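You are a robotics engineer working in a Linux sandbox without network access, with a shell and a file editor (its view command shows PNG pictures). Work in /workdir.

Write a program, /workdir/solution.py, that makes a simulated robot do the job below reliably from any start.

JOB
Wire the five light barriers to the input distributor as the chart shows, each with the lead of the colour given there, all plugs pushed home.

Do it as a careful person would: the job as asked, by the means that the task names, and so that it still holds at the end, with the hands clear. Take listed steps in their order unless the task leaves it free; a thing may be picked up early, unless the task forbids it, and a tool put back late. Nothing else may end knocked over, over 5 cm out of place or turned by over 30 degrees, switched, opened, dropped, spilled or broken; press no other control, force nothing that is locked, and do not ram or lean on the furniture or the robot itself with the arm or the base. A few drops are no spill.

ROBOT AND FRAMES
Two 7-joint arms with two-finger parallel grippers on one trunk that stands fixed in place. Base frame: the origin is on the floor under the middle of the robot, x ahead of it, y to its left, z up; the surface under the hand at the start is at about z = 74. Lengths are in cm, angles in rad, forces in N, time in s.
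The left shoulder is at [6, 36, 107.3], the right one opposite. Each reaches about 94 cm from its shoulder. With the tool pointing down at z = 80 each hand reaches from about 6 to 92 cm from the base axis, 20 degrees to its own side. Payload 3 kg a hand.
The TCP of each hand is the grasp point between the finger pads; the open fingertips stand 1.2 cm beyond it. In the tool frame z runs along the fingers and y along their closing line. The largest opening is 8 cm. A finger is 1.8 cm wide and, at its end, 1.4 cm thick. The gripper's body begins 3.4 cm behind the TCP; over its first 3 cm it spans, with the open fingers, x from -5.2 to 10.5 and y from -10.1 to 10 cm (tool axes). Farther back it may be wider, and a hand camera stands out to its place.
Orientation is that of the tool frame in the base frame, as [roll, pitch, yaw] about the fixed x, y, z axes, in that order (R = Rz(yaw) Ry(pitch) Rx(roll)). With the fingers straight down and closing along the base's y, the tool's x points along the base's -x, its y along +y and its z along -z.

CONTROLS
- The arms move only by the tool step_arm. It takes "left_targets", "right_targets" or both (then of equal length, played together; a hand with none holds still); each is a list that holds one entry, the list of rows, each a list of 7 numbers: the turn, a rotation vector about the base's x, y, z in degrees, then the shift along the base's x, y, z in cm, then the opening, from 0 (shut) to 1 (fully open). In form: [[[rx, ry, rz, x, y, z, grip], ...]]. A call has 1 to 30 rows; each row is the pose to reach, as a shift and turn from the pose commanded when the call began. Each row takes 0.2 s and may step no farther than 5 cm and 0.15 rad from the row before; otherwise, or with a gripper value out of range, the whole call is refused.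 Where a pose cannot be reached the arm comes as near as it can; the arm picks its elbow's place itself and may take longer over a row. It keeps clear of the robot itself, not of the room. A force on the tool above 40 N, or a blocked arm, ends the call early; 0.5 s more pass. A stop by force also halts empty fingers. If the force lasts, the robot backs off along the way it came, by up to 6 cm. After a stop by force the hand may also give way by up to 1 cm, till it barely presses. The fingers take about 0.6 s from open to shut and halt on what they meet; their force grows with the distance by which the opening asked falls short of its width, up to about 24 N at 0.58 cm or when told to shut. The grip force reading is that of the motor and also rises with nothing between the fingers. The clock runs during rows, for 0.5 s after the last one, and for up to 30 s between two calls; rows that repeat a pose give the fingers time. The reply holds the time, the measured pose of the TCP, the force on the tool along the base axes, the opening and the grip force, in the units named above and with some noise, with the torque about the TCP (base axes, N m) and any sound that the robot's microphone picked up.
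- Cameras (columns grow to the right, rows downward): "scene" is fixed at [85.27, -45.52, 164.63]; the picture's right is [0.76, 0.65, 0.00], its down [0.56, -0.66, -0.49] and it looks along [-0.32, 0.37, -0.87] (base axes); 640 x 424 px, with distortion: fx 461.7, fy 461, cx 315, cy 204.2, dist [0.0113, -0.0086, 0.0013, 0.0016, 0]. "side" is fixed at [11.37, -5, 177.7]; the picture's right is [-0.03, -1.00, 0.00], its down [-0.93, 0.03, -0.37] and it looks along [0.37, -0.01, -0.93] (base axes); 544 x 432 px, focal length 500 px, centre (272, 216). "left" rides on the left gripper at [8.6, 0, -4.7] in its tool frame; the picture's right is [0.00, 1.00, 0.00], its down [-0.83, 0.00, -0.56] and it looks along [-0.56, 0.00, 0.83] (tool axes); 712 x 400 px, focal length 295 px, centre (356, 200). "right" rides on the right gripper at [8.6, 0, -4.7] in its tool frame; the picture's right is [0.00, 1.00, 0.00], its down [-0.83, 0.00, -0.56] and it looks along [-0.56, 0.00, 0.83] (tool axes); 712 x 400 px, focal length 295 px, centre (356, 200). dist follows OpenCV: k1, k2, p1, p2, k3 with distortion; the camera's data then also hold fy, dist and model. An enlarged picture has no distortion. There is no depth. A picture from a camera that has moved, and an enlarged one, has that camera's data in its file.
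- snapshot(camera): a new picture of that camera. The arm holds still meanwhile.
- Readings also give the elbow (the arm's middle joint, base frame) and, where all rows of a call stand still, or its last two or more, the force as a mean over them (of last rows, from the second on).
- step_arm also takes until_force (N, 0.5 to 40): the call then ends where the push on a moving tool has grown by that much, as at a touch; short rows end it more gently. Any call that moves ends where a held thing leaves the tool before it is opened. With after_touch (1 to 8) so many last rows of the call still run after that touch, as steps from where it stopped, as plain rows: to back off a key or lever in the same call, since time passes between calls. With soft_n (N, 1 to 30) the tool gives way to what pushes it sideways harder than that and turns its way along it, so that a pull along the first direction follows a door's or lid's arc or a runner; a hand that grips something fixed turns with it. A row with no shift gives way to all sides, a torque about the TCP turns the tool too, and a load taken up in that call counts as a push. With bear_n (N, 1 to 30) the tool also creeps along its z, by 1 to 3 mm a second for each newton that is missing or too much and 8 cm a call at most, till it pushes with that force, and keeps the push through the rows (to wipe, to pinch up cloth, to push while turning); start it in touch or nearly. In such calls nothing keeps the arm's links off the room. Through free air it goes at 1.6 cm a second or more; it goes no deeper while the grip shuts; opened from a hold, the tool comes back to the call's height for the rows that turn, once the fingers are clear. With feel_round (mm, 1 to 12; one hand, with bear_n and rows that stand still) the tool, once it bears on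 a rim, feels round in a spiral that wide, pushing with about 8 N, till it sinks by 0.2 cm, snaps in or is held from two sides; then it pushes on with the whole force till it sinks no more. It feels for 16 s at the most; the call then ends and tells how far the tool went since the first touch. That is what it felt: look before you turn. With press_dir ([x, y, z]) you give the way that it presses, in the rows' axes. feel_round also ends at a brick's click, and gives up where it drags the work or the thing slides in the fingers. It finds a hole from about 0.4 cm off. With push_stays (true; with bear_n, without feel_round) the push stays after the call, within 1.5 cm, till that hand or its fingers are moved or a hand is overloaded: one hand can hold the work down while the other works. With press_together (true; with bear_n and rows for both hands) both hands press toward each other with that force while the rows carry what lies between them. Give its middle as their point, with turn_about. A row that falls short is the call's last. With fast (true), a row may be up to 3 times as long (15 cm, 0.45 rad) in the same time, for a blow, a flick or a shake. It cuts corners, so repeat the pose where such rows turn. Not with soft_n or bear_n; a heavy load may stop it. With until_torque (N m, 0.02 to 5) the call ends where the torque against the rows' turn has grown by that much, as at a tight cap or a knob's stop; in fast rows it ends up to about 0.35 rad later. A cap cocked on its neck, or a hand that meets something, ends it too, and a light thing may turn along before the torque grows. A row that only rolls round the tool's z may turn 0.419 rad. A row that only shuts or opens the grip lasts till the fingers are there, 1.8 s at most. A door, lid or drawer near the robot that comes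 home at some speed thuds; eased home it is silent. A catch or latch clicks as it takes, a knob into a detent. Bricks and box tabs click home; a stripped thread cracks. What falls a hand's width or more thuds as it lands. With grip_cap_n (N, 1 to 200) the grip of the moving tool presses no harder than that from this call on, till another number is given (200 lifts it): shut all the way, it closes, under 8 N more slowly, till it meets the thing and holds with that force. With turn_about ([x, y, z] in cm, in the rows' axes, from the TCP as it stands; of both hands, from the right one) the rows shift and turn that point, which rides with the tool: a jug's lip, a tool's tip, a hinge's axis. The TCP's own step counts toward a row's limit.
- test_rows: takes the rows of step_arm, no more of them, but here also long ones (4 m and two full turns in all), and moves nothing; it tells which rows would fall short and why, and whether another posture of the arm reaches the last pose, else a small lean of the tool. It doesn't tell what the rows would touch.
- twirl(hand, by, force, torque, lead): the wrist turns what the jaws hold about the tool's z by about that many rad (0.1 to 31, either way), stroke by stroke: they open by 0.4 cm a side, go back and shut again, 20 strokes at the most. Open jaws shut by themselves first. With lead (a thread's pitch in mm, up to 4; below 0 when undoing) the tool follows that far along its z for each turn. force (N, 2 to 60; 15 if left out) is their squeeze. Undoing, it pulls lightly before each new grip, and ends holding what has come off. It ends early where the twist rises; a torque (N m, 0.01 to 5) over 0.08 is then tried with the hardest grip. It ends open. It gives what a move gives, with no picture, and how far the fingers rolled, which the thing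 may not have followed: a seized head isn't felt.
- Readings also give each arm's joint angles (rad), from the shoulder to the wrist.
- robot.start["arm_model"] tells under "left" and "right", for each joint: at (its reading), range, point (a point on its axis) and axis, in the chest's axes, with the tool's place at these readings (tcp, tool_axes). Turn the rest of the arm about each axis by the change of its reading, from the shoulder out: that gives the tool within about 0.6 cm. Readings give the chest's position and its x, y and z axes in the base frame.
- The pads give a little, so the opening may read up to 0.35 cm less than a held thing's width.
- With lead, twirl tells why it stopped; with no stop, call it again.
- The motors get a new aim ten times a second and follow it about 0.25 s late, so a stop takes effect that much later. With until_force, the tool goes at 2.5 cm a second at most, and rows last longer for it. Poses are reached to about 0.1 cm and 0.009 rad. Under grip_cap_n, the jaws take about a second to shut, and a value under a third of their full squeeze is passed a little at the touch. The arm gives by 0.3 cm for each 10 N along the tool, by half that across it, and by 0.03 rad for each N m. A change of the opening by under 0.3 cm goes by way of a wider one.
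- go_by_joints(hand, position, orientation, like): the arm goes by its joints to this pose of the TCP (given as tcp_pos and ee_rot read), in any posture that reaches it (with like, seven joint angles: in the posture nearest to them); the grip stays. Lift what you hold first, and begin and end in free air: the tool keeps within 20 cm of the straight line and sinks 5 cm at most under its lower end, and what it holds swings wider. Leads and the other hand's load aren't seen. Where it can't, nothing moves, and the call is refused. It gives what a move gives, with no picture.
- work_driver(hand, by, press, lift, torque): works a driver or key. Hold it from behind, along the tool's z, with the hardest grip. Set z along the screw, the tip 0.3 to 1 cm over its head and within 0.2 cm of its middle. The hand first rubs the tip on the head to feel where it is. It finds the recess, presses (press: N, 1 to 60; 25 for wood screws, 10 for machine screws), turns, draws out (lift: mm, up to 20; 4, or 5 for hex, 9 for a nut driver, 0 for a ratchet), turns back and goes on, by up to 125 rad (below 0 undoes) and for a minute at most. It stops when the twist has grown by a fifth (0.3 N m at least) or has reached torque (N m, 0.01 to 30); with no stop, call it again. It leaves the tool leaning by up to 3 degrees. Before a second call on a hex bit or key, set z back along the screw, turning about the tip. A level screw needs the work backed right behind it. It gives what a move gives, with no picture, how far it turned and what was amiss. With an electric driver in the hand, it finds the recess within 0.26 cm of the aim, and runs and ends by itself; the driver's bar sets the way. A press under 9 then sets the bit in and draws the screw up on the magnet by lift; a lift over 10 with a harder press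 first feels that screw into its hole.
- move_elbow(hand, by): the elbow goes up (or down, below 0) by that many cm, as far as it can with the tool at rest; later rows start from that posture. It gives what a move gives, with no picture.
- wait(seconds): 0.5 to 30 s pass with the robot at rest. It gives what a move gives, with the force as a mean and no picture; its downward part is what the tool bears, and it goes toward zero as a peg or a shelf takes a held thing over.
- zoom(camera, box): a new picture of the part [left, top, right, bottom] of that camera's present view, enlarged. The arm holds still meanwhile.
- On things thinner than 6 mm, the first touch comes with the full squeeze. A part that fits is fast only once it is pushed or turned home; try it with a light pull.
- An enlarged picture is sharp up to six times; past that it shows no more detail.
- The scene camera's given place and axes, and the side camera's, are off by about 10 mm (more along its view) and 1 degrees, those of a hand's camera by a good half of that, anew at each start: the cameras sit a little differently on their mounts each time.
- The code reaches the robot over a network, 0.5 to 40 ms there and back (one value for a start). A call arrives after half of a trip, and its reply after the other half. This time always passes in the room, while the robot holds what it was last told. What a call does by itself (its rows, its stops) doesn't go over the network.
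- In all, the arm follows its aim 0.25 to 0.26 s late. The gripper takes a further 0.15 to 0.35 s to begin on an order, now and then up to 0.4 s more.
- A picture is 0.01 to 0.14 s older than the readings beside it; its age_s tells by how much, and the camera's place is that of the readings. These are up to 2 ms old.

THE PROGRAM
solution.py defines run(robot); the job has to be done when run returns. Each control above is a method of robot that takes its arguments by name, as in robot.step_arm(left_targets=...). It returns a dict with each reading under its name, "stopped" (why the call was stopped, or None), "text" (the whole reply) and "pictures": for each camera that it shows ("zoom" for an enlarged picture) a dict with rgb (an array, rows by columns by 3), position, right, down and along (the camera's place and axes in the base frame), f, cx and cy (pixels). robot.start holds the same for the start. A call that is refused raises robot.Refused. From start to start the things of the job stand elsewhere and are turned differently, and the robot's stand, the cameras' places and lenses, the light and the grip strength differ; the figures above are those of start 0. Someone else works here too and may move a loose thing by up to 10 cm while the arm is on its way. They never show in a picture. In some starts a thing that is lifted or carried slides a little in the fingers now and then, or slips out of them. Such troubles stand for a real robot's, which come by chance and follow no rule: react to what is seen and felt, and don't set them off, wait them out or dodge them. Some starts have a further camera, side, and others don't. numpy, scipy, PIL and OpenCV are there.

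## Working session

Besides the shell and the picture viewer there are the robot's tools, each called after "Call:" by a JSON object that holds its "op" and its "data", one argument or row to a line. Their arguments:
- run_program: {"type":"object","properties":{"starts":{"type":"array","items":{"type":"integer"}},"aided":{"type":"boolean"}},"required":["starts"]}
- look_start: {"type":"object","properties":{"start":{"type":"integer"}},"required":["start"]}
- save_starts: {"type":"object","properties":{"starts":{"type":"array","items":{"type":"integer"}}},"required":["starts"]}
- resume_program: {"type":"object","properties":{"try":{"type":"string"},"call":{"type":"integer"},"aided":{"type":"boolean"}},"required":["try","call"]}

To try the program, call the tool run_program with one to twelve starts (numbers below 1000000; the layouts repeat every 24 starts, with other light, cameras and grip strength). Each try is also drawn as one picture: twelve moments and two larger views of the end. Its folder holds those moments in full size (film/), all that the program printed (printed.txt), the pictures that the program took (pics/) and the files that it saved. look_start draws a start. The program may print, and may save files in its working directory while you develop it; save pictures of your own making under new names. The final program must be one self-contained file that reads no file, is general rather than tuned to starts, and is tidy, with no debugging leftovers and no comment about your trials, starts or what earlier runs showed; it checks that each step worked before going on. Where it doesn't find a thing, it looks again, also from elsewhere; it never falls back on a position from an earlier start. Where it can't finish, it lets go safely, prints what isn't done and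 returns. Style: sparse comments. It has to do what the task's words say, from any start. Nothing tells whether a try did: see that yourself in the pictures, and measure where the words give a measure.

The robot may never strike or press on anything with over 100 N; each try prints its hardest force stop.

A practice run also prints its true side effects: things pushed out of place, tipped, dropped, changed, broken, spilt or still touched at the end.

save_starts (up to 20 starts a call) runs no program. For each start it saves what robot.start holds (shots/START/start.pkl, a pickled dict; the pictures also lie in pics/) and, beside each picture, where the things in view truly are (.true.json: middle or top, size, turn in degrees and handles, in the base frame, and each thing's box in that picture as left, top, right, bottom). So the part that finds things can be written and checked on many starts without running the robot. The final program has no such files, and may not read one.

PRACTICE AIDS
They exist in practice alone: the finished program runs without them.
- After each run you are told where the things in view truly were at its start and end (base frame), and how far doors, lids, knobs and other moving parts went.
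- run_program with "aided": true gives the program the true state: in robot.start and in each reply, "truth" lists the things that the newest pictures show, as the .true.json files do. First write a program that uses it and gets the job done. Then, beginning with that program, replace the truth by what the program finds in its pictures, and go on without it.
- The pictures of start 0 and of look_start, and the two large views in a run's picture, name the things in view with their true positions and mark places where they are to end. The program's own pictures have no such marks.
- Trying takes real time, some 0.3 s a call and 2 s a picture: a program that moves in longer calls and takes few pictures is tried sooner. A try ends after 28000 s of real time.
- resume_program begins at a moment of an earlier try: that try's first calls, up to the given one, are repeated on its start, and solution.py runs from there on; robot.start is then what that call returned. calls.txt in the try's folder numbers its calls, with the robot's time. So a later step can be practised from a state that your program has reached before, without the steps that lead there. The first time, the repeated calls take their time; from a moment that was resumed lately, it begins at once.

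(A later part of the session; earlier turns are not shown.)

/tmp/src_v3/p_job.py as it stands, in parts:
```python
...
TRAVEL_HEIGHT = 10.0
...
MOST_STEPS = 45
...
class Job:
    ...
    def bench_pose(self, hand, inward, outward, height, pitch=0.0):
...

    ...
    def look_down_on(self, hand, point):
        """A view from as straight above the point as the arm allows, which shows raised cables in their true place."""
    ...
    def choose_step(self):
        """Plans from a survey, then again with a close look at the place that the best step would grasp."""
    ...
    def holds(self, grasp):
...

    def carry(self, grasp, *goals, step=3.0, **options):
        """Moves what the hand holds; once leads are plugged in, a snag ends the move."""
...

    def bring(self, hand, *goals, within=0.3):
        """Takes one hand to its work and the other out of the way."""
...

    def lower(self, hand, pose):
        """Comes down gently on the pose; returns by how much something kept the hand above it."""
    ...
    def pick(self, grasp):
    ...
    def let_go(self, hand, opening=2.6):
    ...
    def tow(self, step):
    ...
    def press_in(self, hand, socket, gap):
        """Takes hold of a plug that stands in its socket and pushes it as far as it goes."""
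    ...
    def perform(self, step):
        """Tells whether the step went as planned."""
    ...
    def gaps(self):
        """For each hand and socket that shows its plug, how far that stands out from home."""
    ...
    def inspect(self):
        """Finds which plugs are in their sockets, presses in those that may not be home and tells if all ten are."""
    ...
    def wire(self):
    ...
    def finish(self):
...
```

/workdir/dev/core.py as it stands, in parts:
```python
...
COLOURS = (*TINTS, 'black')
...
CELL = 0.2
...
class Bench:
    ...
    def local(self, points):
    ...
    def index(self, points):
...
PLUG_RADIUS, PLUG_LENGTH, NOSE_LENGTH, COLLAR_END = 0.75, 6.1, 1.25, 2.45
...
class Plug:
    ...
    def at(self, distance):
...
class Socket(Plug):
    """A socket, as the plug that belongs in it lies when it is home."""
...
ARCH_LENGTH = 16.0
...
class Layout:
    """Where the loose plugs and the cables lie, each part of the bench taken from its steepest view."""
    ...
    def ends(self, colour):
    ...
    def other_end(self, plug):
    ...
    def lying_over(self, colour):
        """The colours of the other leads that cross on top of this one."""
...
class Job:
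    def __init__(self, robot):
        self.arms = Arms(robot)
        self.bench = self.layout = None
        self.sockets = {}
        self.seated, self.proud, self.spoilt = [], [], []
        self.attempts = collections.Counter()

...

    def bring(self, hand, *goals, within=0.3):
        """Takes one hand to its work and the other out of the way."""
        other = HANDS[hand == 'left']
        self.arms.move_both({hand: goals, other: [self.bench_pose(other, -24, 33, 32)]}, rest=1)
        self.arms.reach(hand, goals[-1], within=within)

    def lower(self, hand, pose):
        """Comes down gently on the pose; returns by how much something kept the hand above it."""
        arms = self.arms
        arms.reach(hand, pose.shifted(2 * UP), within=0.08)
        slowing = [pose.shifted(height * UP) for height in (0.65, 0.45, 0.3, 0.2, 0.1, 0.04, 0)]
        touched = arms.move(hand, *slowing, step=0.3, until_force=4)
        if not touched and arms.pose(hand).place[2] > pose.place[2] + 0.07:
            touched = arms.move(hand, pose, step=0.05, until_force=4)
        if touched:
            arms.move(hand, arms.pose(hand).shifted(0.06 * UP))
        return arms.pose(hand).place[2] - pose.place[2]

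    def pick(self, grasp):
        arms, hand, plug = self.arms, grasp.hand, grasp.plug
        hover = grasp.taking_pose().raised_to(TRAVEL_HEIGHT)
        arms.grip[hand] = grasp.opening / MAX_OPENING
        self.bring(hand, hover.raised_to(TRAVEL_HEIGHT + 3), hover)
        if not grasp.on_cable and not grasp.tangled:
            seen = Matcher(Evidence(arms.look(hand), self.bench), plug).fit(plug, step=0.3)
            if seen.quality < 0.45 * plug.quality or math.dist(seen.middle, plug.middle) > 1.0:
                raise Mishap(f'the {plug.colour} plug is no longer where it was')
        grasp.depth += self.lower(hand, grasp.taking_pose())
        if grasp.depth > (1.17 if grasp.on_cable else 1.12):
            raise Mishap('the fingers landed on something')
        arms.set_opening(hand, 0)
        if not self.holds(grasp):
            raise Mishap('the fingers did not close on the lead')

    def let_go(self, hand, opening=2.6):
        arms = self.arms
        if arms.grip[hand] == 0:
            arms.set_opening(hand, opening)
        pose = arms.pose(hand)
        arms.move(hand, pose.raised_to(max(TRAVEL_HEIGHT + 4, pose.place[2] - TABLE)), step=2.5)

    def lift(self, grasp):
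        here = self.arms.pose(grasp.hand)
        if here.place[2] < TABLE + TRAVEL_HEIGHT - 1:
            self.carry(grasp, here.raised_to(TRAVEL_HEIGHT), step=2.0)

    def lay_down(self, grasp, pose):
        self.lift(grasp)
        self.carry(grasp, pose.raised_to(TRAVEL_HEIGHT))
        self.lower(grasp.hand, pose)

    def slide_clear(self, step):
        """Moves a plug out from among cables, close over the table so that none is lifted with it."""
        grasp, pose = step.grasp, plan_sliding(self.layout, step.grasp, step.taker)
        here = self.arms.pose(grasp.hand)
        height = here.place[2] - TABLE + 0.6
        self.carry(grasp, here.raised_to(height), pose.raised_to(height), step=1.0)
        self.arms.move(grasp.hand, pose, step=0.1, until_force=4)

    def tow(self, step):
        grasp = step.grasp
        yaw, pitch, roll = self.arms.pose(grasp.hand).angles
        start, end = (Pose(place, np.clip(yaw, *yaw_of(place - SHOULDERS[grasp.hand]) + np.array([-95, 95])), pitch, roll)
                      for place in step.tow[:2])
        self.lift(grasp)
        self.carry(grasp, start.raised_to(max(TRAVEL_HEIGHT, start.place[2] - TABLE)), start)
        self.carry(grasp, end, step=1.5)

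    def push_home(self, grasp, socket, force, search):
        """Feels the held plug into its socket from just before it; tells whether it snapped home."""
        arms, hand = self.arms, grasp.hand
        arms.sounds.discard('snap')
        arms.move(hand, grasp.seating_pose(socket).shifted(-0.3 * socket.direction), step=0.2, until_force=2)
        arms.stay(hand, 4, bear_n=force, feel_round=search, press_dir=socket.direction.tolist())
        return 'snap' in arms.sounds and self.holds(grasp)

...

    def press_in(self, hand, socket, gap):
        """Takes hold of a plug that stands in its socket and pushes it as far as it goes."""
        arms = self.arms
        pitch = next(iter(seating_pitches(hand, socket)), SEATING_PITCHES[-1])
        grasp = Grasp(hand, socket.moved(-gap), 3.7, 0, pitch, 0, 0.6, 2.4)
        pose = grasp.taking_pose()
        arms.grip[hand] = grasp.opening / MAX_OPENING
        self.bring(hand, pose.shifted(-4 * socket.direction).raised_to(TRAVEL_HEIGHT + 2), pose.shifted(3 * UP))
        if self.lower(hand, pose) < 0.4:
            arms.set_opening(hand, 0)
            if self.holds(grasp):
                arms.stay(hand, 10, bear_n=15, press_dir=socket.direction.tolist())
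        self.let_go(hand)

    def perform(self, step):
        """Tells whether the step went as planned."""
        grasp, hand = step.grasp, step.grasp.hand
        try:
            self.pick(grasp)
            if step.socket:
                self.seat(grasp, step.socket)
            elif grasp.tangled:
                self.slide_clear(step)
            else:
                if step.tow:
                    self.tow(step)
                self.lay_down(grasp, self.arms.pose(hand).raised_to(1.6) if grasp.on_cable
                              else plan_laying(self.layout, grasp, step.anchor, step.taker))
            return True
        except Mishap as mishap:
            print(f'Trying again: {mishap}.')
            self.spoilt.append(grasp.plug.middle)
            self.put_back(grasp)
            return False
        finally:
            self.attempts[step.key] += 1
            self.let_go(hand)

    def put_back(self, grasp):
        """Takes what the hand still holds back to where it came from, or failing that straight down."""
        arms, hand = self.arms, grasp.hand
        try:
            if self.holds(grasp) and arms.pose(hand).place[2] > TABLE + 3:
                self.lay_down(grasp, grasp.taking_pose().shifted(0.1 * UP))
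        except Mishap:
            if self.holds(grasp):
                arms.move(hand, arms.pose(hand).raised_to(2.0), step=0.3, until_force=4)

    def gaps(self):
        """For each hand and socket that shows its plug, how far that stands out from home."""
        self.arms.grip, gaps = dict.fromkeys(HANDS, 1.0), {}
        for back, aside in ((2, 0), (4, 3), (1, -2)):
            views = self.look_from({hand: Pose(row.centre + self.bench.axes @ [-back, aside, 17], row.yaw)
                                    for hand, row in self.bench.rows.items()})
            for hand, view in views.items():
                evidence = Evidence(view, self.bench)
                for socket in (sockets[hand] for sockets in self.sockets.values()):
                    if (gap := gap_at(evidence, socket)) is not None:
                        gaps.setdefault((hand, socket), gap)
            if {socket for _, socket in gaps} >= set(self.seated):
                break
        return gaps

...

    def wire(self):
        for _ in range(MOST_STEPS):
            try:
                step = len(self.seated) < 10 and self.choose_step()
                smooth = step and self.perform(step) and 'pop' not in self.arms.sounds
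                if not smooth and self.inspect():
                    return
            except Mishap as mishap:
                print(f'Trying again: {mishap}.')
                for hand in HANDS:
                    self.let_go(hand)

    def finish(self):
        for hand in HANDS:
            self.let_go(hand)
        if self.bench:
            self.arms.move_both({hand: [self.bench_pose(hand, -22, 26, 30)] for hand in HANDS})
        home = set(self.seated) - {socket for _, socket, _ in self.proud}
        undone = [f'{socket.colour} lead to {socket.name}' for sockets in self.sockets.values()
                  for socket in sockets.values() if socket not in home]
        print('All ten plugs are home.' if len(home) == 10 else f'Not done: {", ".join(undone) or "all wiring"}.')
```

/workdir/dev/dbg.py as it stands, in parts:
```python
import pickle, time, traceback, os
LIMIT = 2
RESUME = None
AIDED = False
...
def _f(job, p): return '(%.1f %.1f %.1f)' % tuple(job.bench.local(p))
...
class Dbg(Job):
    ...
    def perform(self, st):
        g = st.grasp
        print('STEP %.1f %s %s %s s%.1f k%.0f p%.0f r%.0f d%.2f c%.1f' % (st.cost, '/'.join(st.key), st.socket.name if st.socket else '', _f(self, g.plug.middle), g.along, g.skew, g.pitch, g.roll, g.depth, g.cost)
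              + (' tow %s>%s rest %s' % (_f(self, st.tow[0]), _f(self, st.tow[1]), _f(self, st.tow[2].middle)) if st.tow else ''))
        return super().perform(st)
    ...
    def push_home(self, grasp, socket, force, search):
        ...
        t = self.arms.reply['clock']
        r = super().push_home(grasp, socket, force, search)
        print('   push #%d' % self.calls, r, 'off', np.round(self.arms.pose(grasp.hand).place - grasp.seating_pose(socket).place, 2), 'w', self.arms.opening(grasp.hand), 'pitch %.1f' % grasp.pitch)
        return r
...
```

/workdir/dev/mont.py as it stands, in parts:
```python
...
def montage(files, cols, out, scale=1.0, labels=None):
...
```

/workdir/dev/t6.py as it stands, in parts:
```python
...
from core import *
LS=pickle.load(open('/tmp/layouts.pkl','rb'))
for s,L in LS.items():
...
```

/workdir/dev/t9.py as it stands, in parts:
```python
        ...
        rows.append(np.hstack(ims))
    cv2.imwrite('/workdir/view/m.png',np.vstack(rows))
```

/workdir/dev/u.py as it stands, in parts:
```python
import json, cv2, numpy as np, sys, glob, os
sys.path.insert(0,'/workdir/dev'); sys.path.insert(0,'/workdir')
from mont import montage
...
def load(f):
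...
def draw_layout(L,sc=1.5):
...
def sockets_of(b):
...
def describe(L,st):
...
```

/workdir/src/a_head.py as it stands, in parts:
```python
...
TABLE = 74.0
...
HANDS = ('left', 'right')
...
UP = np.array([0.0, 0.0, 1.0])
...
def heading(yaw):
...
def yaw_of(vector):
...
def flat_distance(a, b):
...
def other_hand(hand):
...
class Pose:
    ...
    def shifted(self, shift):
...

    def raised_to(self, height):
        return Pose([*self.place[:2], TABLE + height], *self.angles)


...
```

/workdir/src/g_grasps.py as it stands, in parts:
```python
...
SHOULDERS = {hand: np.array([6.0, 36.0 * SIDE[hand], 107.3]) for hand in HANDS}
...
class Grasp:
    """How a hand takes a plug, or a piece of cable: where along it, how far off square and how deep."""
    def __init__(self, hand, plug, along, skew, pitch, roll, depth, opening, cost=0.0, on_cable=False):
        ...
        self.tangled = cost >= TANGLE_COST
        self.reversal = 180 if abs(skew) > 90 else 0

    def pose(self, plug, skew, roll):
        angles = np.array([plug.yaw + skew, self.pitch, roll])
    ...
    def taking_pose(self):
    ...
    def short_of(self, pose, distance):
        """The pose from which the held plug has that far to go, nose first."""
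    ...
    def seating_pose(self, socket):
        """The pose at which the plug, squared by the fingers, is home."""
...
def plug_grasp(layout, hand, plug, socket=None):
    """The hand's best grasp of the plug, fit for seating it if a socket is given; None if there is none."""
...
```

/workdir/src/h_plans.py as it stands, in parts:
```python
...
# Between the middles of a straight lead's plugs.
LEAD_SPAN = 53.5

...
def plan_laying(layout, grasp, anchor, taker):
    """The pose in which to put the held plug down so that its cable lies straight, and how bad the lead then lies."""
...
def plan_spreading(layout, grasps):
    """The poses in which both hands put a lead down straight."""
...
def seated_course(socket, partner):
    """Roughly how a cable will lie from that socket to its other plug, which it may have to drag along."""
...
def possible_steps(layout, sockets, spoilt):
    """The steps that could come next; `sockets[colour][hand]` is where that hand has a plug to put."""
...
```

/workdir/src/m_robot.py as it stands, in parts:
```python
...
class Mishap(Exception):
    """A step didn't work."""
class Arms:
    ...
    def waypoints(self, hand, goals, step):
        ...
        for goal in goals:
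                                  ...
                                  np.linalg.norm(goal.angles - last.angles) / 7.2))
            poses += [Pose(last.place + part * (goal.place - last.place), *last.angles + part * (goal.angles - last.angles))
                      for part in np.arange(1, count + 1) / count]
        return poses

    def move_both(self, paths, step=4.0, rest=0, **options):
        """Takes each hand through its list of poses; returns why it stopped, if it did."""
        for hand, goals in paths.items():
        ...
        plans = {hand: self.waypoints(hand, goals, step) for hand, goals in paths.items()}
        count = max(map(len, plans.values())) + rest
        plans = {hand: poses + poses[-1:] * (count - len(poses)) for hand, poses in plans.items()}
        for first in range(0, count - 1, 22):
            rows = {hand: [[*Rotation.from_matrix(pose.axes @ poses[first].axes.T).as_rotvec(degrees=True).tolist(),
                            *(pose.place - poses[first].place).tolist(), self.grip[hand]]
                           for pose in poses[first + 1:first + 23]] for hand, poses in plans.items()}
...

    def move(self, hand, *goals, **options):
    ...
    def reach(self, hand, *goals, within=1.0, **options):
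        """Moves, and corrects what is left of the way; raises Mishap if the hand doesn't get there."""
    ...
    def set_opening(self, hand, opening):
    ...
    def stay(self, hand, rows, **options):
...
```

```bash
cd /workdir; python3 - <<'E'
def sub(p, old, new):
    s=open(p).read(); assert s.count(old)==1,(p,old,s.count(old)); open(p,'w').write(s.replace(old,new))
def between(p, a, b, new):
    s=open(p).read(); i=s.index(a); j=s.index(b,i); open(p,'w').write(s[:i]+new+s[j:])
sub('src/h_plans.py','LEAD_SPAN = 53.5','LEAD_SPAN = 53.3')
sub('src/a_head.py','''    def raised_to(self, height):''','''    def toward(self, other, part):
        return Pose(self.place + part * (other.place - self.place), *self.angles + part * (other.angles - self.angles))

    def raised_to(self, height):''')
p='src/m_robot.py'
sub(p,'''            poses += [Pose(last.place + part * (goal.place - last.place), *last.angles + part * (goal.angles - last.angles))
                      for part in np.arange(1, count + 1) / count]
''','''            poses += [last.toward(goal, part) for part in np.arange(1, count + 1) / count]
''')
sub(p,'''        """Takes each hand through its list of poses; returns why it stopped, if it did."""''','''        """Takes each hand through its list of poses, both in the same time; returns why they stopped, if they did."""''')
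sub(p,'''        count = max(map(len, plans.values())) + rest
        plans = {hand: poses + poses[-1:] * (count - len(poses)) for hand, poses in plans.items()}
        for first in range(0, count - 1, 22):
''','''        count = max(map(len, plans.values()))
        plans = {hand: [poses[int(at)].toward(poses[math.ceil(at)], at % 1) for at in np.linspace(0, len(poses) - 1, count)]
                 + poses[-1:] * rest for hand, poses in plans.items()}
        for first in range(0, count + rest - 1, 22):
''')
p='src/p_job.py'
sub(p,'''        self.seated, self.proud, self.spoilt = [], [], []
''','''        self.seated, self.proud, self.spoilt, self.held = [], [], [], []
''')
between(p,'    def bring(','    def lower(','''    def bring(self, hand, *goals, within=0.3):
        """Takes one hand to its work and the other, unless it holds something, out of the way."""
        other = other_hand(hand)
        parking = {other: [self.bench_pose(other, -24, 33, 32)]} if self.arms.grip[other] else {}
        self.arms.move_both({hand: goals, **parking}, rest=1)
        self.arms.reach(hand, goals[-1], within=within)

''')
sub(p,'''        arms.set_opening(hand, 0)
        if not self.holds(grasp):
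            raise Mishap('the fingers did not close on the lead')
''','''        arms.set_opening(hand, 0)
        if not self.holds(grasp):
            raise Mishap('the fingers did not close on the lead')
        self.held.append(grasp)
''')
between(p,'    def let_go(','    def press_in(','''    def let_go(self, hand, opening=2.6):
        arms = self.arms
        if arms.grip[hand] == 0:
            arms.set_opening(hand, opening)
        pose = arms.pose(hand)
        if pose.place[2] < TABLE + TRAVEL_HEIGHT + 3:
            arms.move(hand, pose.raised_to(TRAVEL_HEIGHT + 4), step=2.5)

    def lift(self, grasp):
        here = self.arms.pose(grasp.hand)
        if here.place[2] < TABLE + TRAVEL_HEIGHT - 1:
            self.carry(grasp, here.raised_to(TRAVEL_HEIGHT), step=2.0)

    def lay_down(self, grasp, pose):
        """Comes down nose first, which draws the cable straight."""
        self.lift(grasp)
        self.carry(grasp, grasp.short_of(pose, 4).raised_to(TRAVEL_HEIGHT))
        self.carry(grasp, pose.shifted(2 * UP), step=1.5)
        self.lower(grasp.hand, pose)

    def slide(self, grasp, pose):
        """Moves a plug out from among cables, close over the table so that none is lifted with it."""
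        here = self.arms.pose(grasp.hand)
        height = here.place[2] - TABLE + 0.6
        self.carry(grasp, here.raised_to(height), pose.raised_to(height), step=1.0)
        self.arms.move(grasp.hand, pose, step=0.1, until_force=4)

    def drag(self, grasp, tow):
        yaw, pitch, roll = self.arms.pose(grasp.hand).angles
        start, end = (Pose(place, np.clip(yaw, *yaw_of(place - SHOULDERS[grasp.hand]) + np.array([-95, 95])), pitch, roll)
                      for place in (tow.start, tow.end))
        self.lift(grasp)
        self.carry(grasp, start.raised_to(max(TRAVEL_HEIGHT, start.place[2] - TABLE)), start)
        self.carry(grasp, end, step=1.5)

    def spread(self, first, tow):
        """Drags the lead's other plug into the open, takes that with the other hand and puts the lead down straight."""
        arms, hand = self.arms, other_hand(first.hand)
        self.drag(first, tow)
        self.carry(first, arms.pose(first.hand).shifted(-4 * UP))
        seen = Layout(self.bench, [self.look_down_on(hand, tow.plug.middle)], self.seated)
        towed = min((plug for plug in seen.loose if plug.colour == first.plug.colour), default=None,
                    key=lambda plug: flat_distance(plug.middle, tow.plug.middle))
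        first.refuge = plan_laying(self.layout, first, towed or tow.plug, first.hand)[0]
        second = towed and plug_grasp(seen, hand, towed)
        if not second or second.tangled:
            raise Mishap(f'the other {first.plug.colour} plug did not come free')
        self.pick(second)
        self.lift(second)
        poses = dict(zip(self.held, plan_spreading(self.layout, self.held)))
        arms.move_both({grasp.hand: [grasp.short_of(pose, 3).raised_to(14)] for grasp, pose in poses.items()}, step=2.5)
        if arms.reply['stopped'] or not all(map(self.holds, poses)):
            raise Mishap('the lead was not carried across')
        arms.move_both({grasp.hand: [pose.shifted(2 * UP)] for grasp, pose in poses.items()}, step=1.5)
        for grasp, pose in poses.items():
            self.lower(grasp.hand, pose)

    def push_home(self, grasp, socket, force):
        """Feels the held plug into its socket from just before it; returns how far it sank after the first touch."""
        arms, hand, home = self.arms, grasp.hand, grasp.seating_pose(socket)
        arms.sounds.discard('snap')
        arms.move(hand, home.shifted(-0.3 * socket.direction), step=0.2, until_force=2)
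        touch = arms.pose(hand).place
        arms.stay(hand, 4, bear_n=force, feel_round=6, press_dir=socket.direction.tolist())
        if 'snap' not in arms.sounds and (home.place - arms.pose(hand).place) @ socket.direction < 0.6:
            arms.stay(hand, 8, bear_n=19, press_dir=socket.direction.tolist())
        return (arms.pose(hand).place - touch) @ socket.direction

    def seat(self, grasp, socket):
        def before(distance):
            return grasp.short_of(grasp.seating_pose(socket), NOSE_LENGTH + distance)

        arms, hand, pitch = self.arms, grasp.hand, grasp.pitch
        self.lift(grasp)
        self.carry(grasp, before(11).raised_to(TRAVEL_HEIGHT))
        self.carry(grasp, before(2.6).raised_to(TRAVEL_HEIGHT - 2), before(2.6), step=2.0)
        for force in (15, 17, 18):
            self.carry(grasp, before(1.1), within=0.06, step=0.7)
            sank = self.push_home(grasp, socket, force)
            if 'snap' in arms.sounds and self.holds(grasp):
                self.seated.append(socket)
                return
            here = arms.pose(hand)
            arms.move(hand, grasp.short_of(here, 2), step=0.5, until_force=14)
            if sank > 0.3:
                # A plug that has tilted in the fingers finds the hole at another height of the hand, and jams there.
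                drop = grasp.seating_pose(socket).place[2] - here.place[2]
                grasp.pitch = min(grasp.pitch + math.degrees(drop / grasp.along), pitch + 12, 8)
        self.carry(grasp, before(4))
        grasp.pitch = pitch
        grasp.refuge = plan_laying(self.layout, grasp, self.layout.other_end(grasp.plug), hand)[0]
        raise Mishap(f'the {socket.colour} plug did not snap into {socket.name}')

''')
between(p,'    def perform(','    def gaps(','''    def perform(self, step):
        """Tells whether the step went as planned."""
        grasp, self.held = step.grasp, []
        try:
            self.pick(grasp)
            if step.socket:
                self.seat(grasp, step.socket)
            elif step.pose:
                (self.slide if grasp.tangled else self.lay_down)(grasp, step.pose)
            elif grasp.on_cable:
                self.drag(grasp, step.tow)
                self.lower(grasp.hand, self.arms.pose(grasp.hand).raised_to(1.6))
            else:
                self.spread(grasp, step.tow)
            return True
        except Mishap as mishap:
            print(f'Trying again: {mishap}.')
            self.spoilt.append(grasp.plug.middle)
            for held in reversed(self.held):
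                self.put_back(held)
            return False
        finally:
            self.attempts[step.key] += 1
            for hand in HANDS:
                self.let_go(hand)

    def put_back(self, grasp):
        """Lays what the hand still holds in its refuge, or where it came from, or failing that straight down."""
        arms, hand = self.arms, grasp.hand
        if all(held.hand == hand for held in self.held):
            self.let_go(other_hand(hand))
        try:
            if self.holds(grasp) and arms.pose(hand).place[2] > TABLE + 3:
                self.bring(hand, arms.pose(hand))
                self.lay_down(grasp, grasp.refuge or grasp.taking_pose().shifted(0.1 * UP))
        except Mishap:
            if self.holds(grasp):
                arms.move(hand, arms.pose(hand).raised_to(2.0), step=0.3, until_force=4)
        self.let_go(hand)

''')
between(p,'    def wire(','    def finish(','''    def wire(self):
        idle = 0
        for _ in range(MOST_STEPS):
            try:
                step = len(self.seated) < 10 and self.choose_step()
                smooth = step and self.perform(step) and 'pop' not in self.arms.sounds
                idle = 0 if step else idle + 1
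                if not smooth and self.inspect() or idle > 3:
                    return
            except Mishap as mishap:
                print(f'Trying again: {mishap}.')
                for hand in HANDS:
                    self.let_go(hand)

''')
sub('src/g_grasps.py','''        self.reversal = 180 if abs(skew) > 90 else 0
''','''        self.reversal = 180 if abs(skew) > 90 else 0
        self.refuge = None
''')
p='dev/dbg.py'
sub(p,"""(' tow %s>%s rest %s' % (_f(self, st.tow[0]), _f(self, st.tow[1]), _f(self, st.tow[2].middle)) if st.tow else ''))""","""(' tow %s>%s rest %s' % (_f(self, st.tow[0]), _f(self, st.tow[1]), _f(self, st.tow[2].middle)) if st.tow else '') + (' to %s %.0f' % (_f(self, st.pose.place), st.pose.angles[0]) if st.pose else ''))""")
sub(p,"""    def push_home(self, grasp, socket, force, search):""","""    def pick(self, g):
        if self.held: print('   second', _f(self, g.plug.middle), 'yaw %.0f s%.1f k%.0f p%.0f r%.0f d%.2f c%.1f' % (g.plug.yaw, g.along, g.skew, g.pitch, g.roll, g.depth, g.cost))
        super().pick(g)
    def push_home(self, grasp, socket, force):""")
sub(p,"super().push_home(grasp, socket, force, search)","super().push_home(grasp, socket, force)")
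sub(p,"print('   push #%d' % self.calls, r, 'off'","print('   push #%d' % self.calls, 'snap' in self.arms.sounds, 'sank %.2f' % r, 'off'")
sub(p,"LIMIT = 2\n","LIMIT = 24\n")
sub('dev/u.py',"if st.tow else '')","if st.tow else '')+(' to %s %.0f'%(f(st.pose.place),st.pose.angles[0]) if st.pose else '')")
E
dev/build.sh dev/dbg.py
cat > dev/t11.py <<'E'
# kinematic dry run of the planner on the recorded layouts
import sys,time; sys.path.insert(0,'/workdir/dev')
from u import *
from core import *
import core
LS=pickle.load(open('/tmp/layouts.pkl','rb'))
class Fake(Layout):
    def __init__(s,bench,leads,seated):
        s.bench,s.seated,s.unseen=bench,seated,[]
        s.loose=[p for c,(a,b,_) in leads.items() for p in (a,b) if p not in seated]
        s.cables={c:np.zeros(bench.shape,np.float32) for c in COLOURS}; s.traces={}
        for c,(a,b,course) in leads.items():
            L=np.concatenate([[0],np.cumsum(flat_distance(course[1:],course[:-1]))]); t=np.arange(0,L[-1],CELL)
            course=np.column_stack([np.interp(t,L,course[:,0]),np.interp(t,L,course[:,1]),0*t+TABLE])
            m=np.zeros(bench.shape,np.uint8); m[bench.index(course)]=1; m=cv2.dilate(m,np.ones((2,2),np.uint8))>0
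            for o in COLOURS: s.cables[o][m]=float(o==c)
            s.traces[c]=course if s.ends(c)[0] is a else course[::-1]
        s.any_cable=np.max(list(s.cables.values()),axis=0)
        s.foreign={c:np.max([v for o,v in s.cables.items() if o!=c],axis=0) for c in COLOURS}
        s.room={c:CELL*ndimage.distance_transform_edt(s.foreign[c]<0.4) for c in COLOURS}
        s.aloft=np.max([np.zeros(bench.shape)]+[s.cables[p.colour]*(flat_distance(bench.cells,p.at(PLUG_LENGTH))<ARCH_LENGTH) for p in seated],axis=0)
def held_plug(g,pose):
    d=heading(pose.angles[0]+g.reversal); m=pose.place+(g.depth+0.1)*pose.axes[:,2]; return Plug(g.plug.colour,m+g.along*d,d)
def line(a,b): return np.array([a.at(6.1),b.at(6.1)])
ims=[]
for s in map(int,sys.argv[1:]):
    L0=LS[s]; b=L0.bench; socks={c:{h:Socket(c[:3]+h[0],c,p.tip-1.25*p.direction,p.direction) for h,p in d.items()} for c,d in sockets_of(b).items()}
    order=sorted(COLOURS,key=lambda c:-len(L0.lying_over(c))+sum(c in L0.lying_over(o) for o in COLOURS))
    leads={c:(*L0.ends(c),L0.traces[c]) for c in order}; seated=[]; att=collections.Counter(); log=[]; shown=False
    ims.append(draw_layout(L0)); t=time.time()
    for n in range(22):
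        L=Fake(b,leads,seated)
        if len(seated)==10: break
        S=list(possible_steps(L,socks,[]))
        if not S: log.append('NONE'); break
        st=min(S,key=lambda x:x.cost+3*att[x.key]); att[st.key]+=1; g=st.grasp; c=g.plug.colour
        if st.socket and not shown: shown=True; im=draw_layout(L); cv2.putText(im,str(s),(5,20),0,0.7,(0,0,0),2); ims.append(im)
        o=L.other_end(g.plug)
        if st.socket:
            log.append('%s%.0f'%(st.socket.name,st.cost)); course=seated_course(st.socket,o); seated=seated+[st.socket]
            if o not in seated: o=Plug(c,course[-1]*[1,1,0]+[0,0,o.tip[2]]+6.1*o.direction,o.direction)
            leads.pop(c); leads[c]=(st.socket,o,course)
        elif st.pose:
            p=held_plug(g,st.pose); log.append('\n   '+describe(L,st)+'\n')
            if o not in seated and flat_distance(p.middle,o.middle)>LEAD_SPAN: o=Plug(c,p.middle-(LEAD_SPAN+3.5)*p.direction,-p.direction)
            leads[c]=(p,o,line(p,o))
        elif g.on_cable: log.append('\n   '+describe(L,st)+'\n'); break
        else:
            g2=Grasp(other_hand(g.hand),st.tow.plug,3.5,0,0,0,0.68,2.4)
            P=plan_spreading(L,[g,g2]); p,o=held_plug(g,P[0]),held_plug(g2,P[1]); log.append('\n   '+describe(L,st)+' => %s %s\n'%(b.local(p.middle)[:2].round(),b.local(o.middle)[:2].round()))
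            leads.pop(c); leads[c]=(p,o,line(p,o))
    if not shown: ims.append(draw_layout(L))
    print('START',s,'%.0fs'%(time.time()-t),' '.join(log).replace('\n \n','\n'),flush=True)
montage([cv2.resize(i,None,fx=0.75,fy=0.75,interpolation=cv2.INTER_AREA) for i in ims],4,'/workdir/view/m.png')
E
(python3 dev/t11.py 0 1 2 3 4 5 6 7 8 9 10 11 2>&1 | tail -80)
```

```text
START 0 15s 
   1.6 blue/left/lay (-25 17 1) s3.7 k-10 p0 r0 d0.68 c0.8 to (-23 28 2) 89
   3.8 green/right/spread (-2 -36 1) s3.5 k0 p0 r0 d0.68 c0.1 tow (-20 -18 28)>(-27 -34 28) rest (-12 3 1) => [-21. -20.] [-12.  32.]
   4.2 red/left/spread (-2 36 1) s3.5 k0 p12 r0 d0.68 c0.6 tow (-17 11 36)>(-27 32 36) rest (-12 1 1) => [-25.  34.] [-26. -19.]
 grer14 
   8.9 green/left/lay (-12 29 1) s1.1 k0 p0 r0 d0.68 c1.8 to (-12 21 2) 86
 grel10 blur12 blul12 yelr13 yell12 blal13 redl12 redr10 blar12
START 1 12s 
   2.7 blue/left/lay (-26 21 1) s3.7 k0 p0 r0 d0.68 c0.2 to (-12 28 2) 77
   3.7 red/left/lay (-11 16 1) s3.7 k-10 p0 r0 d0.68 c0.4 to (-16 25 2) 92
   3.7 green/left/spread (-7 34 1) s3.5 k0 p0 r0 d0.68 c0.1 tow (-13 12 36)>(-18 38 36) rest (-12 4 1) => [-24.  36.] [-25. -18.]
 blar13 blal13 grer15 grel11 yelr15 yell11 blur12 blul12 redl14 redr12
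START 2 12s 
   2.5 black/right/lay (-10 -27 1) s3.7 k-10 p0 r0 d0.68 c0.5 to (-20 -29 2) -88
   1.0 red/left/lay (-13 13 1) s3.7 k0 p0 r0 d0.68 c0.3 to (-13 26 2) 88
   3.2 blue/left/lay (-26 17 1) s3.7 k-10 p0 r0 d0.68 c0.4 to (-24 19 2) 91
   3.8 green/left/spread (-6 33 1) s3.5 k0 p0 r0 d0.68 c0.1 tow (-20 14 28)>(-27 32 28) rest (-12 -5 1) => [-9. 31.] [-12. -22.]
 yelr12 yell13 blal13 blar11 blur13 blul10 redl14 grel16 grer11 redr12
START 3 14s 
   1.6 blue/left/lay (-23 15 1) s3.7 k-10 p0 r0 d0.96 c1.8 to (-19 32 2) 89
   2.1 green/left/lay (-11 17 1) s3.7 k-10 p0 r-4 d0.68 c0.7 to (-12 22 2) 98
   6.1 red/left/lay (-5 26 1) s3.5 k-160 p-12 r0 d0.68 c1.9 to (-8 31 2) -97
 blal13 blar12 blur13 blul12 yelr15 grer17 grel11 yell12 redl15 redr11
Traceback (most recent call last):
  File "/workdir/dev/t11.py", line 32, in <module>
    L=Fake(b,leads,seated)
  File "/workdir/dev/t11.py", line 10, in __init__
    s.loose=[p for c,(a,b,_) in leads.items() for p in (a,b) if p not in seated]
                     ^^^^^^^
ValueError: not enough values to unpack (expected 3, got 2)
```

```bash
cd /workdir; ls; wc -l src/*.py; cat dev/build.sh; cat src/a_head.py src/b_sockets.py
```

```text
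dev
pics
runs
shots
solution.py
src
start0
view
  146 src/a_head.py
  114 src/b_sockets.py
  108 src/c_reading.py
   49 src/d_bench.py
  147 src/e_plugs.py
  126 src/f_layout.py
  139 src/g_grasps.py
  268 src/h_plans.py
  122 src/m_robot.py
  366 src/p_job.py
   10 src/z_run.py
 1595 total
#!/bin/bash
cd /workdir; cat src/[a-y]_*.py > dev/core.py
if [ -n "$1" ]; then cat dev/core.py "$@" > solution.py; else cat dev/core.py src/z_run.py > solution.py; fi
python3 -m py_compile solution.py && rm -rf __pycache__
"""Wires five light barriers to the input distributor as the wiring chart shows."""
import collections
import contextlib
import itertools
import math
import re

import cv2
import numpy as np
from scipy import ndimage
from scipy.optimize import least_squares, minimize
from scipy.sparse import csgraph, csr_matrix
from scipy.spatial.transform import Rotation

# Lengths are in cm, angles in degrees unless named otherwise.
TABLE = 74.0
SOCKET_HEIGHT = 4.15
RING_RADIUS = 0.88
MAX_OPENING = 8.0
CAMERA_PLACE = np.array([8.6, 0.0, -4.7])
CAMERA_TILT = 34.2
HANDS = ('left', 'right')
SIDE = {'left': 1, 'right': -1}
UP = np.array([0.0, 0.0, 1.0])
FINGERS_DOWN = np.diag([-1.0, 1.0, -1.0])


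def turn(axis, degrees):
    return Rotation.from_euler(axis, degrees, degrees=True).as_matrix()


def tool_axes(angles):
    """Fingers down, turned by (yaw, pitch, roll): the camera looks toward yaw, pitch lowers its gaze."""
    return turn('ZYX', angles) @ FINGERS_DOWN


def heading(yaw):
    return np.stack([np.cos(np.radians(yaw)), np.sin(np.radians(yaw)), np.zeros(np.shape(yaw))], axis=-1)


def yaw_of(vector):
    return np.degrees(np.arctan2(vector[..., 1], vector[..., 0]))


def flat_distance(a, b):
    return np.linalg.norm((np.asarray(a) - b)[..., :2], axis=-1)


def distance_to(points, course):
    return flat_distance(np.asarray(points)[..., None, :], course).min(axis=-1)


def other_hand(hand):
    return HANDS[hand == 'left']


def beyond(value, limit):
    return np.maximum(value - limit, 0)


def combinations(*values):
    return np.array(list(itertools.product(*values)), float)


def wrap(degrees):
    return (degrees + 180.0) % 360.0 - 180.0


def unit(vector):
    return vector / np.linalg.norm(vector, axis=-1, keepdims=True)


def box_corners(origin, axes, *spans):
    return origin + combinations(*spans) @ np.transpose(axes)


def fill_hull(image, pixels, value):
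    hull = cv2.convexHull(np.round(np.clip(pixels, -9999, 9999) * 16).astype(np.int32))
    cv2.fillConvexPoly(image, hull, value, shift=4)


class Pose:
    def __init__(self, place, yaw=0.0, pitch=0.0, roll=0.0):
        self.place, self.angles = np.array(place, float), np.array([yaw, pitch, roll], float)
        self.axes = tool_axes(self.angles)

    def shifted(self, shift):
        return Pose(self.place + shift, *self.angles)

    def toward(self, other, part):
        return Pose(self.place + part * (other.place - self.place), *self.angles + part * (other.angles - self.angles))

    def raised_to(self, height):
        return Pose([*self.place[:2], TABLE + height], *self.angles)


class View:
    """A hand camera's picture; `mount` (turn in rad, shift) corrects its stated place, `pads` stand in it."""

    def __init__(self, picture, mount=None, pads=()):
        mount = np.zeros(6) if mount is None else mount
        stated = np.column_stack([picture['right'], picture['down'], picture['along']])
        self.picture, self.pads = picture, pads
        self.axes = stated @ Rotation.from_rotvec(mount[:3]).as_matrix()
        self.place = np.asarray(picture['position']) + stated @ mount[3:]
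        self.f = picture['f']
        self.centre = np.array([picture['cx'], picture['cy']]) - 0.5
        self.rgb = picture['rgb']

    def project(self, points):
        local = (np.asarray(points) - self.place) @ self.axes
        return self.centre + self.f * local[..., :2] / np.maximum(local[..., 2:], 1e-3)

    def ray(self, pixels):
        xy = (np.asarray(pixels, float) - self.centre) / self.f
        return unit(np.concatenate([xy, np.ones_like(xy[..., :1])], -1) @ self.axes.T)

    def on_plane(self, pixels, point, normal):
        rays = self.ray(pixels)
        return self.place + rays * (((point - self.place) @ normal) / (rays @ normal))[..., None]

    def shows(self, points, margin=2):
        uv = self.project(points)
        height, width = self.rgb.shape[:2]
        return ((uv[..., 0] > margin) & (uv[..., 0] < width - 1 - margin)
                & (uv[..., 1] > margin) & (uv[..., 1] < height - 1 - margin))

    def covered_by(self, solids):
        mask = np.zeros(self.rgb.shape[:2], np.uint8)
        for corners in solids:
            if ((corners - self.place) @ self.axes[:, 2]).min() > 1:
                fill_hull(mask, self.project(corners), 1)
        return mask > 0

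    def sample(self, points, image=None):
        """The picture's values at a 2-d grid of points."""
        uv = np.clip(self.project(points), -9, 9999).astype(np.float32)
        image = self.rgb if image is None else image
        return cv2.remap(image.astype(np.float32), uv[..., 0], uv[..., 1], cv2.INTER_LINEAR,
                         borderMode=cv2.BORDER_REPLICATE)


def grid(origin, row_axis, rows, column_axis, columns):
    return (np.asarray(origin) + np.asarray(rows)[:, None, None] * row_axis
            + np.asarray(columns)[None, :, None] * column_axis)


# ---------------------------------------------------------------- sockets

class Row:
    """Five sockets side by side, listed from the robot's left to its right."""

    def __init__(self, centre, yaw, pitch):
        self.centre, self.yaw, self.pitch = np.array(centre, float), float(yaw), float(pitch)
        self.inward = heading(yaw)
        self.leftward = heading(yaw + 90)
        self.sockets = self.centre + np.outer(np.arange(2, -3, -1), self.leftward) * pitch


def ring_candidates(view):
    """Likely socket rings as rows of x, y, match and blueness of the housing."""
    step, level = 0.1, TABLE + SOCKET_HEIGHT
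    offsets = np.arange(-13, 14) * step
    radius = np.hypot(*np.meshgrid(offsets, offsets))
    pattern = np.exp(-((radius - RING_RADIUS) / 0.15) ** 2) + 0.35 * np.exp(-((radius - 0.55) / 0.1) ** 2)
    light = np.sqrt(view.rgb.min(axis=2).astype(np.float32) + 4)
    ys, zs = np.arange(-55, 50, step), np.arange(-2.4, 2.41, step)
    ahead, left = heading(0), heading(90)
    found = []
    for x in np.arange(view.place[0] + 10, 100, 2.0):
        points = grid([x, 0, level], UP, zs, left, ys)
        match = cv2.matchTemplate(view.sample(points, light), pattern.astype(np.float32), cv2.TM_CCOEFF_NORMED)
        peaks = (match > 0.4) & (match == ndimage.maximum_filter(match, 15))
        for i, j in zip(*np.nonzero(peaks)):
            point = points[i + 13, j + 13]
            if not view.shows(point, 10):
                continue
            housing = view.sample(grid(point, UP, [-1.25, 1.2], left, [-0.7, 0, 0.7])).mean(axis=(0, 1))
            place = view.on_plane(view.project(point), level * UP, UP)
            if abs((place - point) @ ahead) < 2.5:
                found.append([place[0], place[1], match[i, j], (housing[2] - housing[0]) / (housing.sum() + 10)])
    kept = []
    for candidate in sorted(found, key=lambda c: -c[2]):
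        if all(math.dist(candidate[:2], other[:2]) > 1.5 for other in kept):
            kept.append(candidate)
    return np.array(kept[:60]).reshape(-1, 4)


def find_row(view, blue):
    """The barriers' row (blue housings) or the distributor's, roughly; None if it isn't seen whole."""
    rings = ring_candidates(view)
    rings = rings[(rings[:, 3] > 0.16) == blue]
    best, best_score = None, 2.5
    for first, last in itertools.permutations(rings[:, :2], 2):
        span = first - last
        if not (13 < np.linalg.norm(span) < 26 and abs(wrap(yaw_of(span) - 90)) < 30):
            continue
        expected = first - np.outer(np.arange(5) / 4, span)
        distance = np.linalg.norm(expected[:, None] - rings[None, :, :2], axis=2)
        if distance.min(axis=1).max() > 0.6:
            continue
        members = rings[distance.argmin(axis=1)]
        if members[:, 2].sum() > best_score:
            best_score = members[:, 2].sum()
            best = Row([*members[:, :2].mean(axis=0), TABLE + SOCKET_HEIGHT], yaw_of(span) - 90,
                       np.linalg.norm(span) / 4)
    return best


def ring_pixel(view, row, guess):
    """The exact pixel of the middle of the ring near `guess`, or None."""
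    step = 0.05
    offsets = np.arange(-26, 27) * step
    radius = np.hypot(*np.meshgrid(offsets, offsets))
    pattern = np.exp(-((radius - RING_RADIUS) / 0.13) ** 2) + 0.35 * np.exp(-((radius - 0.55) / 0.08) ** 2)
    light = np.sqrt(view.rgb.min(axis=2).astype(np.float32) + 4)
    wide = np.arange(-62, 63) * step
    points = grid(guess, UP, wide, row.leftward, wide)
    match = cv2.matchTemplate(view.sample(points, light), pattern.astype(np.float32), cv2.TM_CCOEFF_NORMED)
    i, j = np.unravel_index(match.argmax(), match.shape)
    centre = points[i + 26, j + 26]
    if match[i, j] < 0.45 or not view.shows(centre, 25):
        return None
    angles = np.linspace(0, 2 * np.pi, 48, endpoint=False)
    spokes = np.outer(np.cos(angles), row.leftward) + np.outer(np.sin(angles), UP)
    radii = np.arange(0.66, 1.2, 0.01)
    design = np.column_stack([np.cos(angles), np.sin(angles), np.ones(48)])
    for _ in range(2):
        profile = view.sample(centre + spokes[:, None] * radii[None, :, None], light)
        weight = np.clip(profile - (0.5 * profile.max(1) + 0.5 * profile.min(1))[:, None], 0, None) + 1e-6
        ridge = (weight * radii).sum(1) / weight.sum(1)
        fit = least_squares(lambda p: design @ p - ridge, [0, 0, RING_RADIUS], loss='soft_l1', f_scale=0.02)
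        centre = centre + fit.x[0] * row.leftward + fit.x[1] * UP
    return view.project(centre) if np.median(np.abs(fit.fun)) < 0.035 else None


def adjust(sightings, rows, mounts):
    """Fits both rows and both camera mounts to sightings of (hand, picture, socket index, pixel)."""
    def unpack(p):
        return ({hand: Row(p[5 * k:5 * k + 3], p[5 * k + 3], p[5 * k + 4]) for k, hand in enumerate(HANDS)},
                {hand: p[10 + 6 * k:16 + 6 * k] for k, hand in enumerate(HANDS)})

    def misfit(p):
        new_rows, new_mounts = unpack(p)
        views, errors = {}, []
        for hand, picture, index, pixel in sightings:
            if id(picture) not in views:
                views[id(picture)] = View(picture, new_mounts[hand])
            errors.append((views[id(picture)].project(new_rows[hand].sockets[index]) - pixel) / 0.3)
        errors += [mount / np.repeat([0.015, 0.8], 3) for mount in new_mounts.values()]
        errors += [[(row.centre[2] - TABLE - SOCKET_HEIGHT) / 0.5] for row in new_rows.values()]
        return np.concatenate(errors)

    start = np.concatenate([[*rows[hand].centre, rows[hand].yaw, rows[hand].pitch] for hand in HANDS]
                           + [mounts[hand] for hand in HANDS])
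    scale = np.concatenate([np.ones(10), np.tile(np.repeat([0.02, 1.0], 3), 2)])
    fit = least_squares(misfit, least_squares(misfit, start, x_scale=scale).x, x_scale=scale,
                        loss='soft_l1', f_scale=2.0)
    return (*unpack(fit.x), 0.3 * float(np.median(np.abs(fit.fun[:2 * len(sightings) + 1]))))
```

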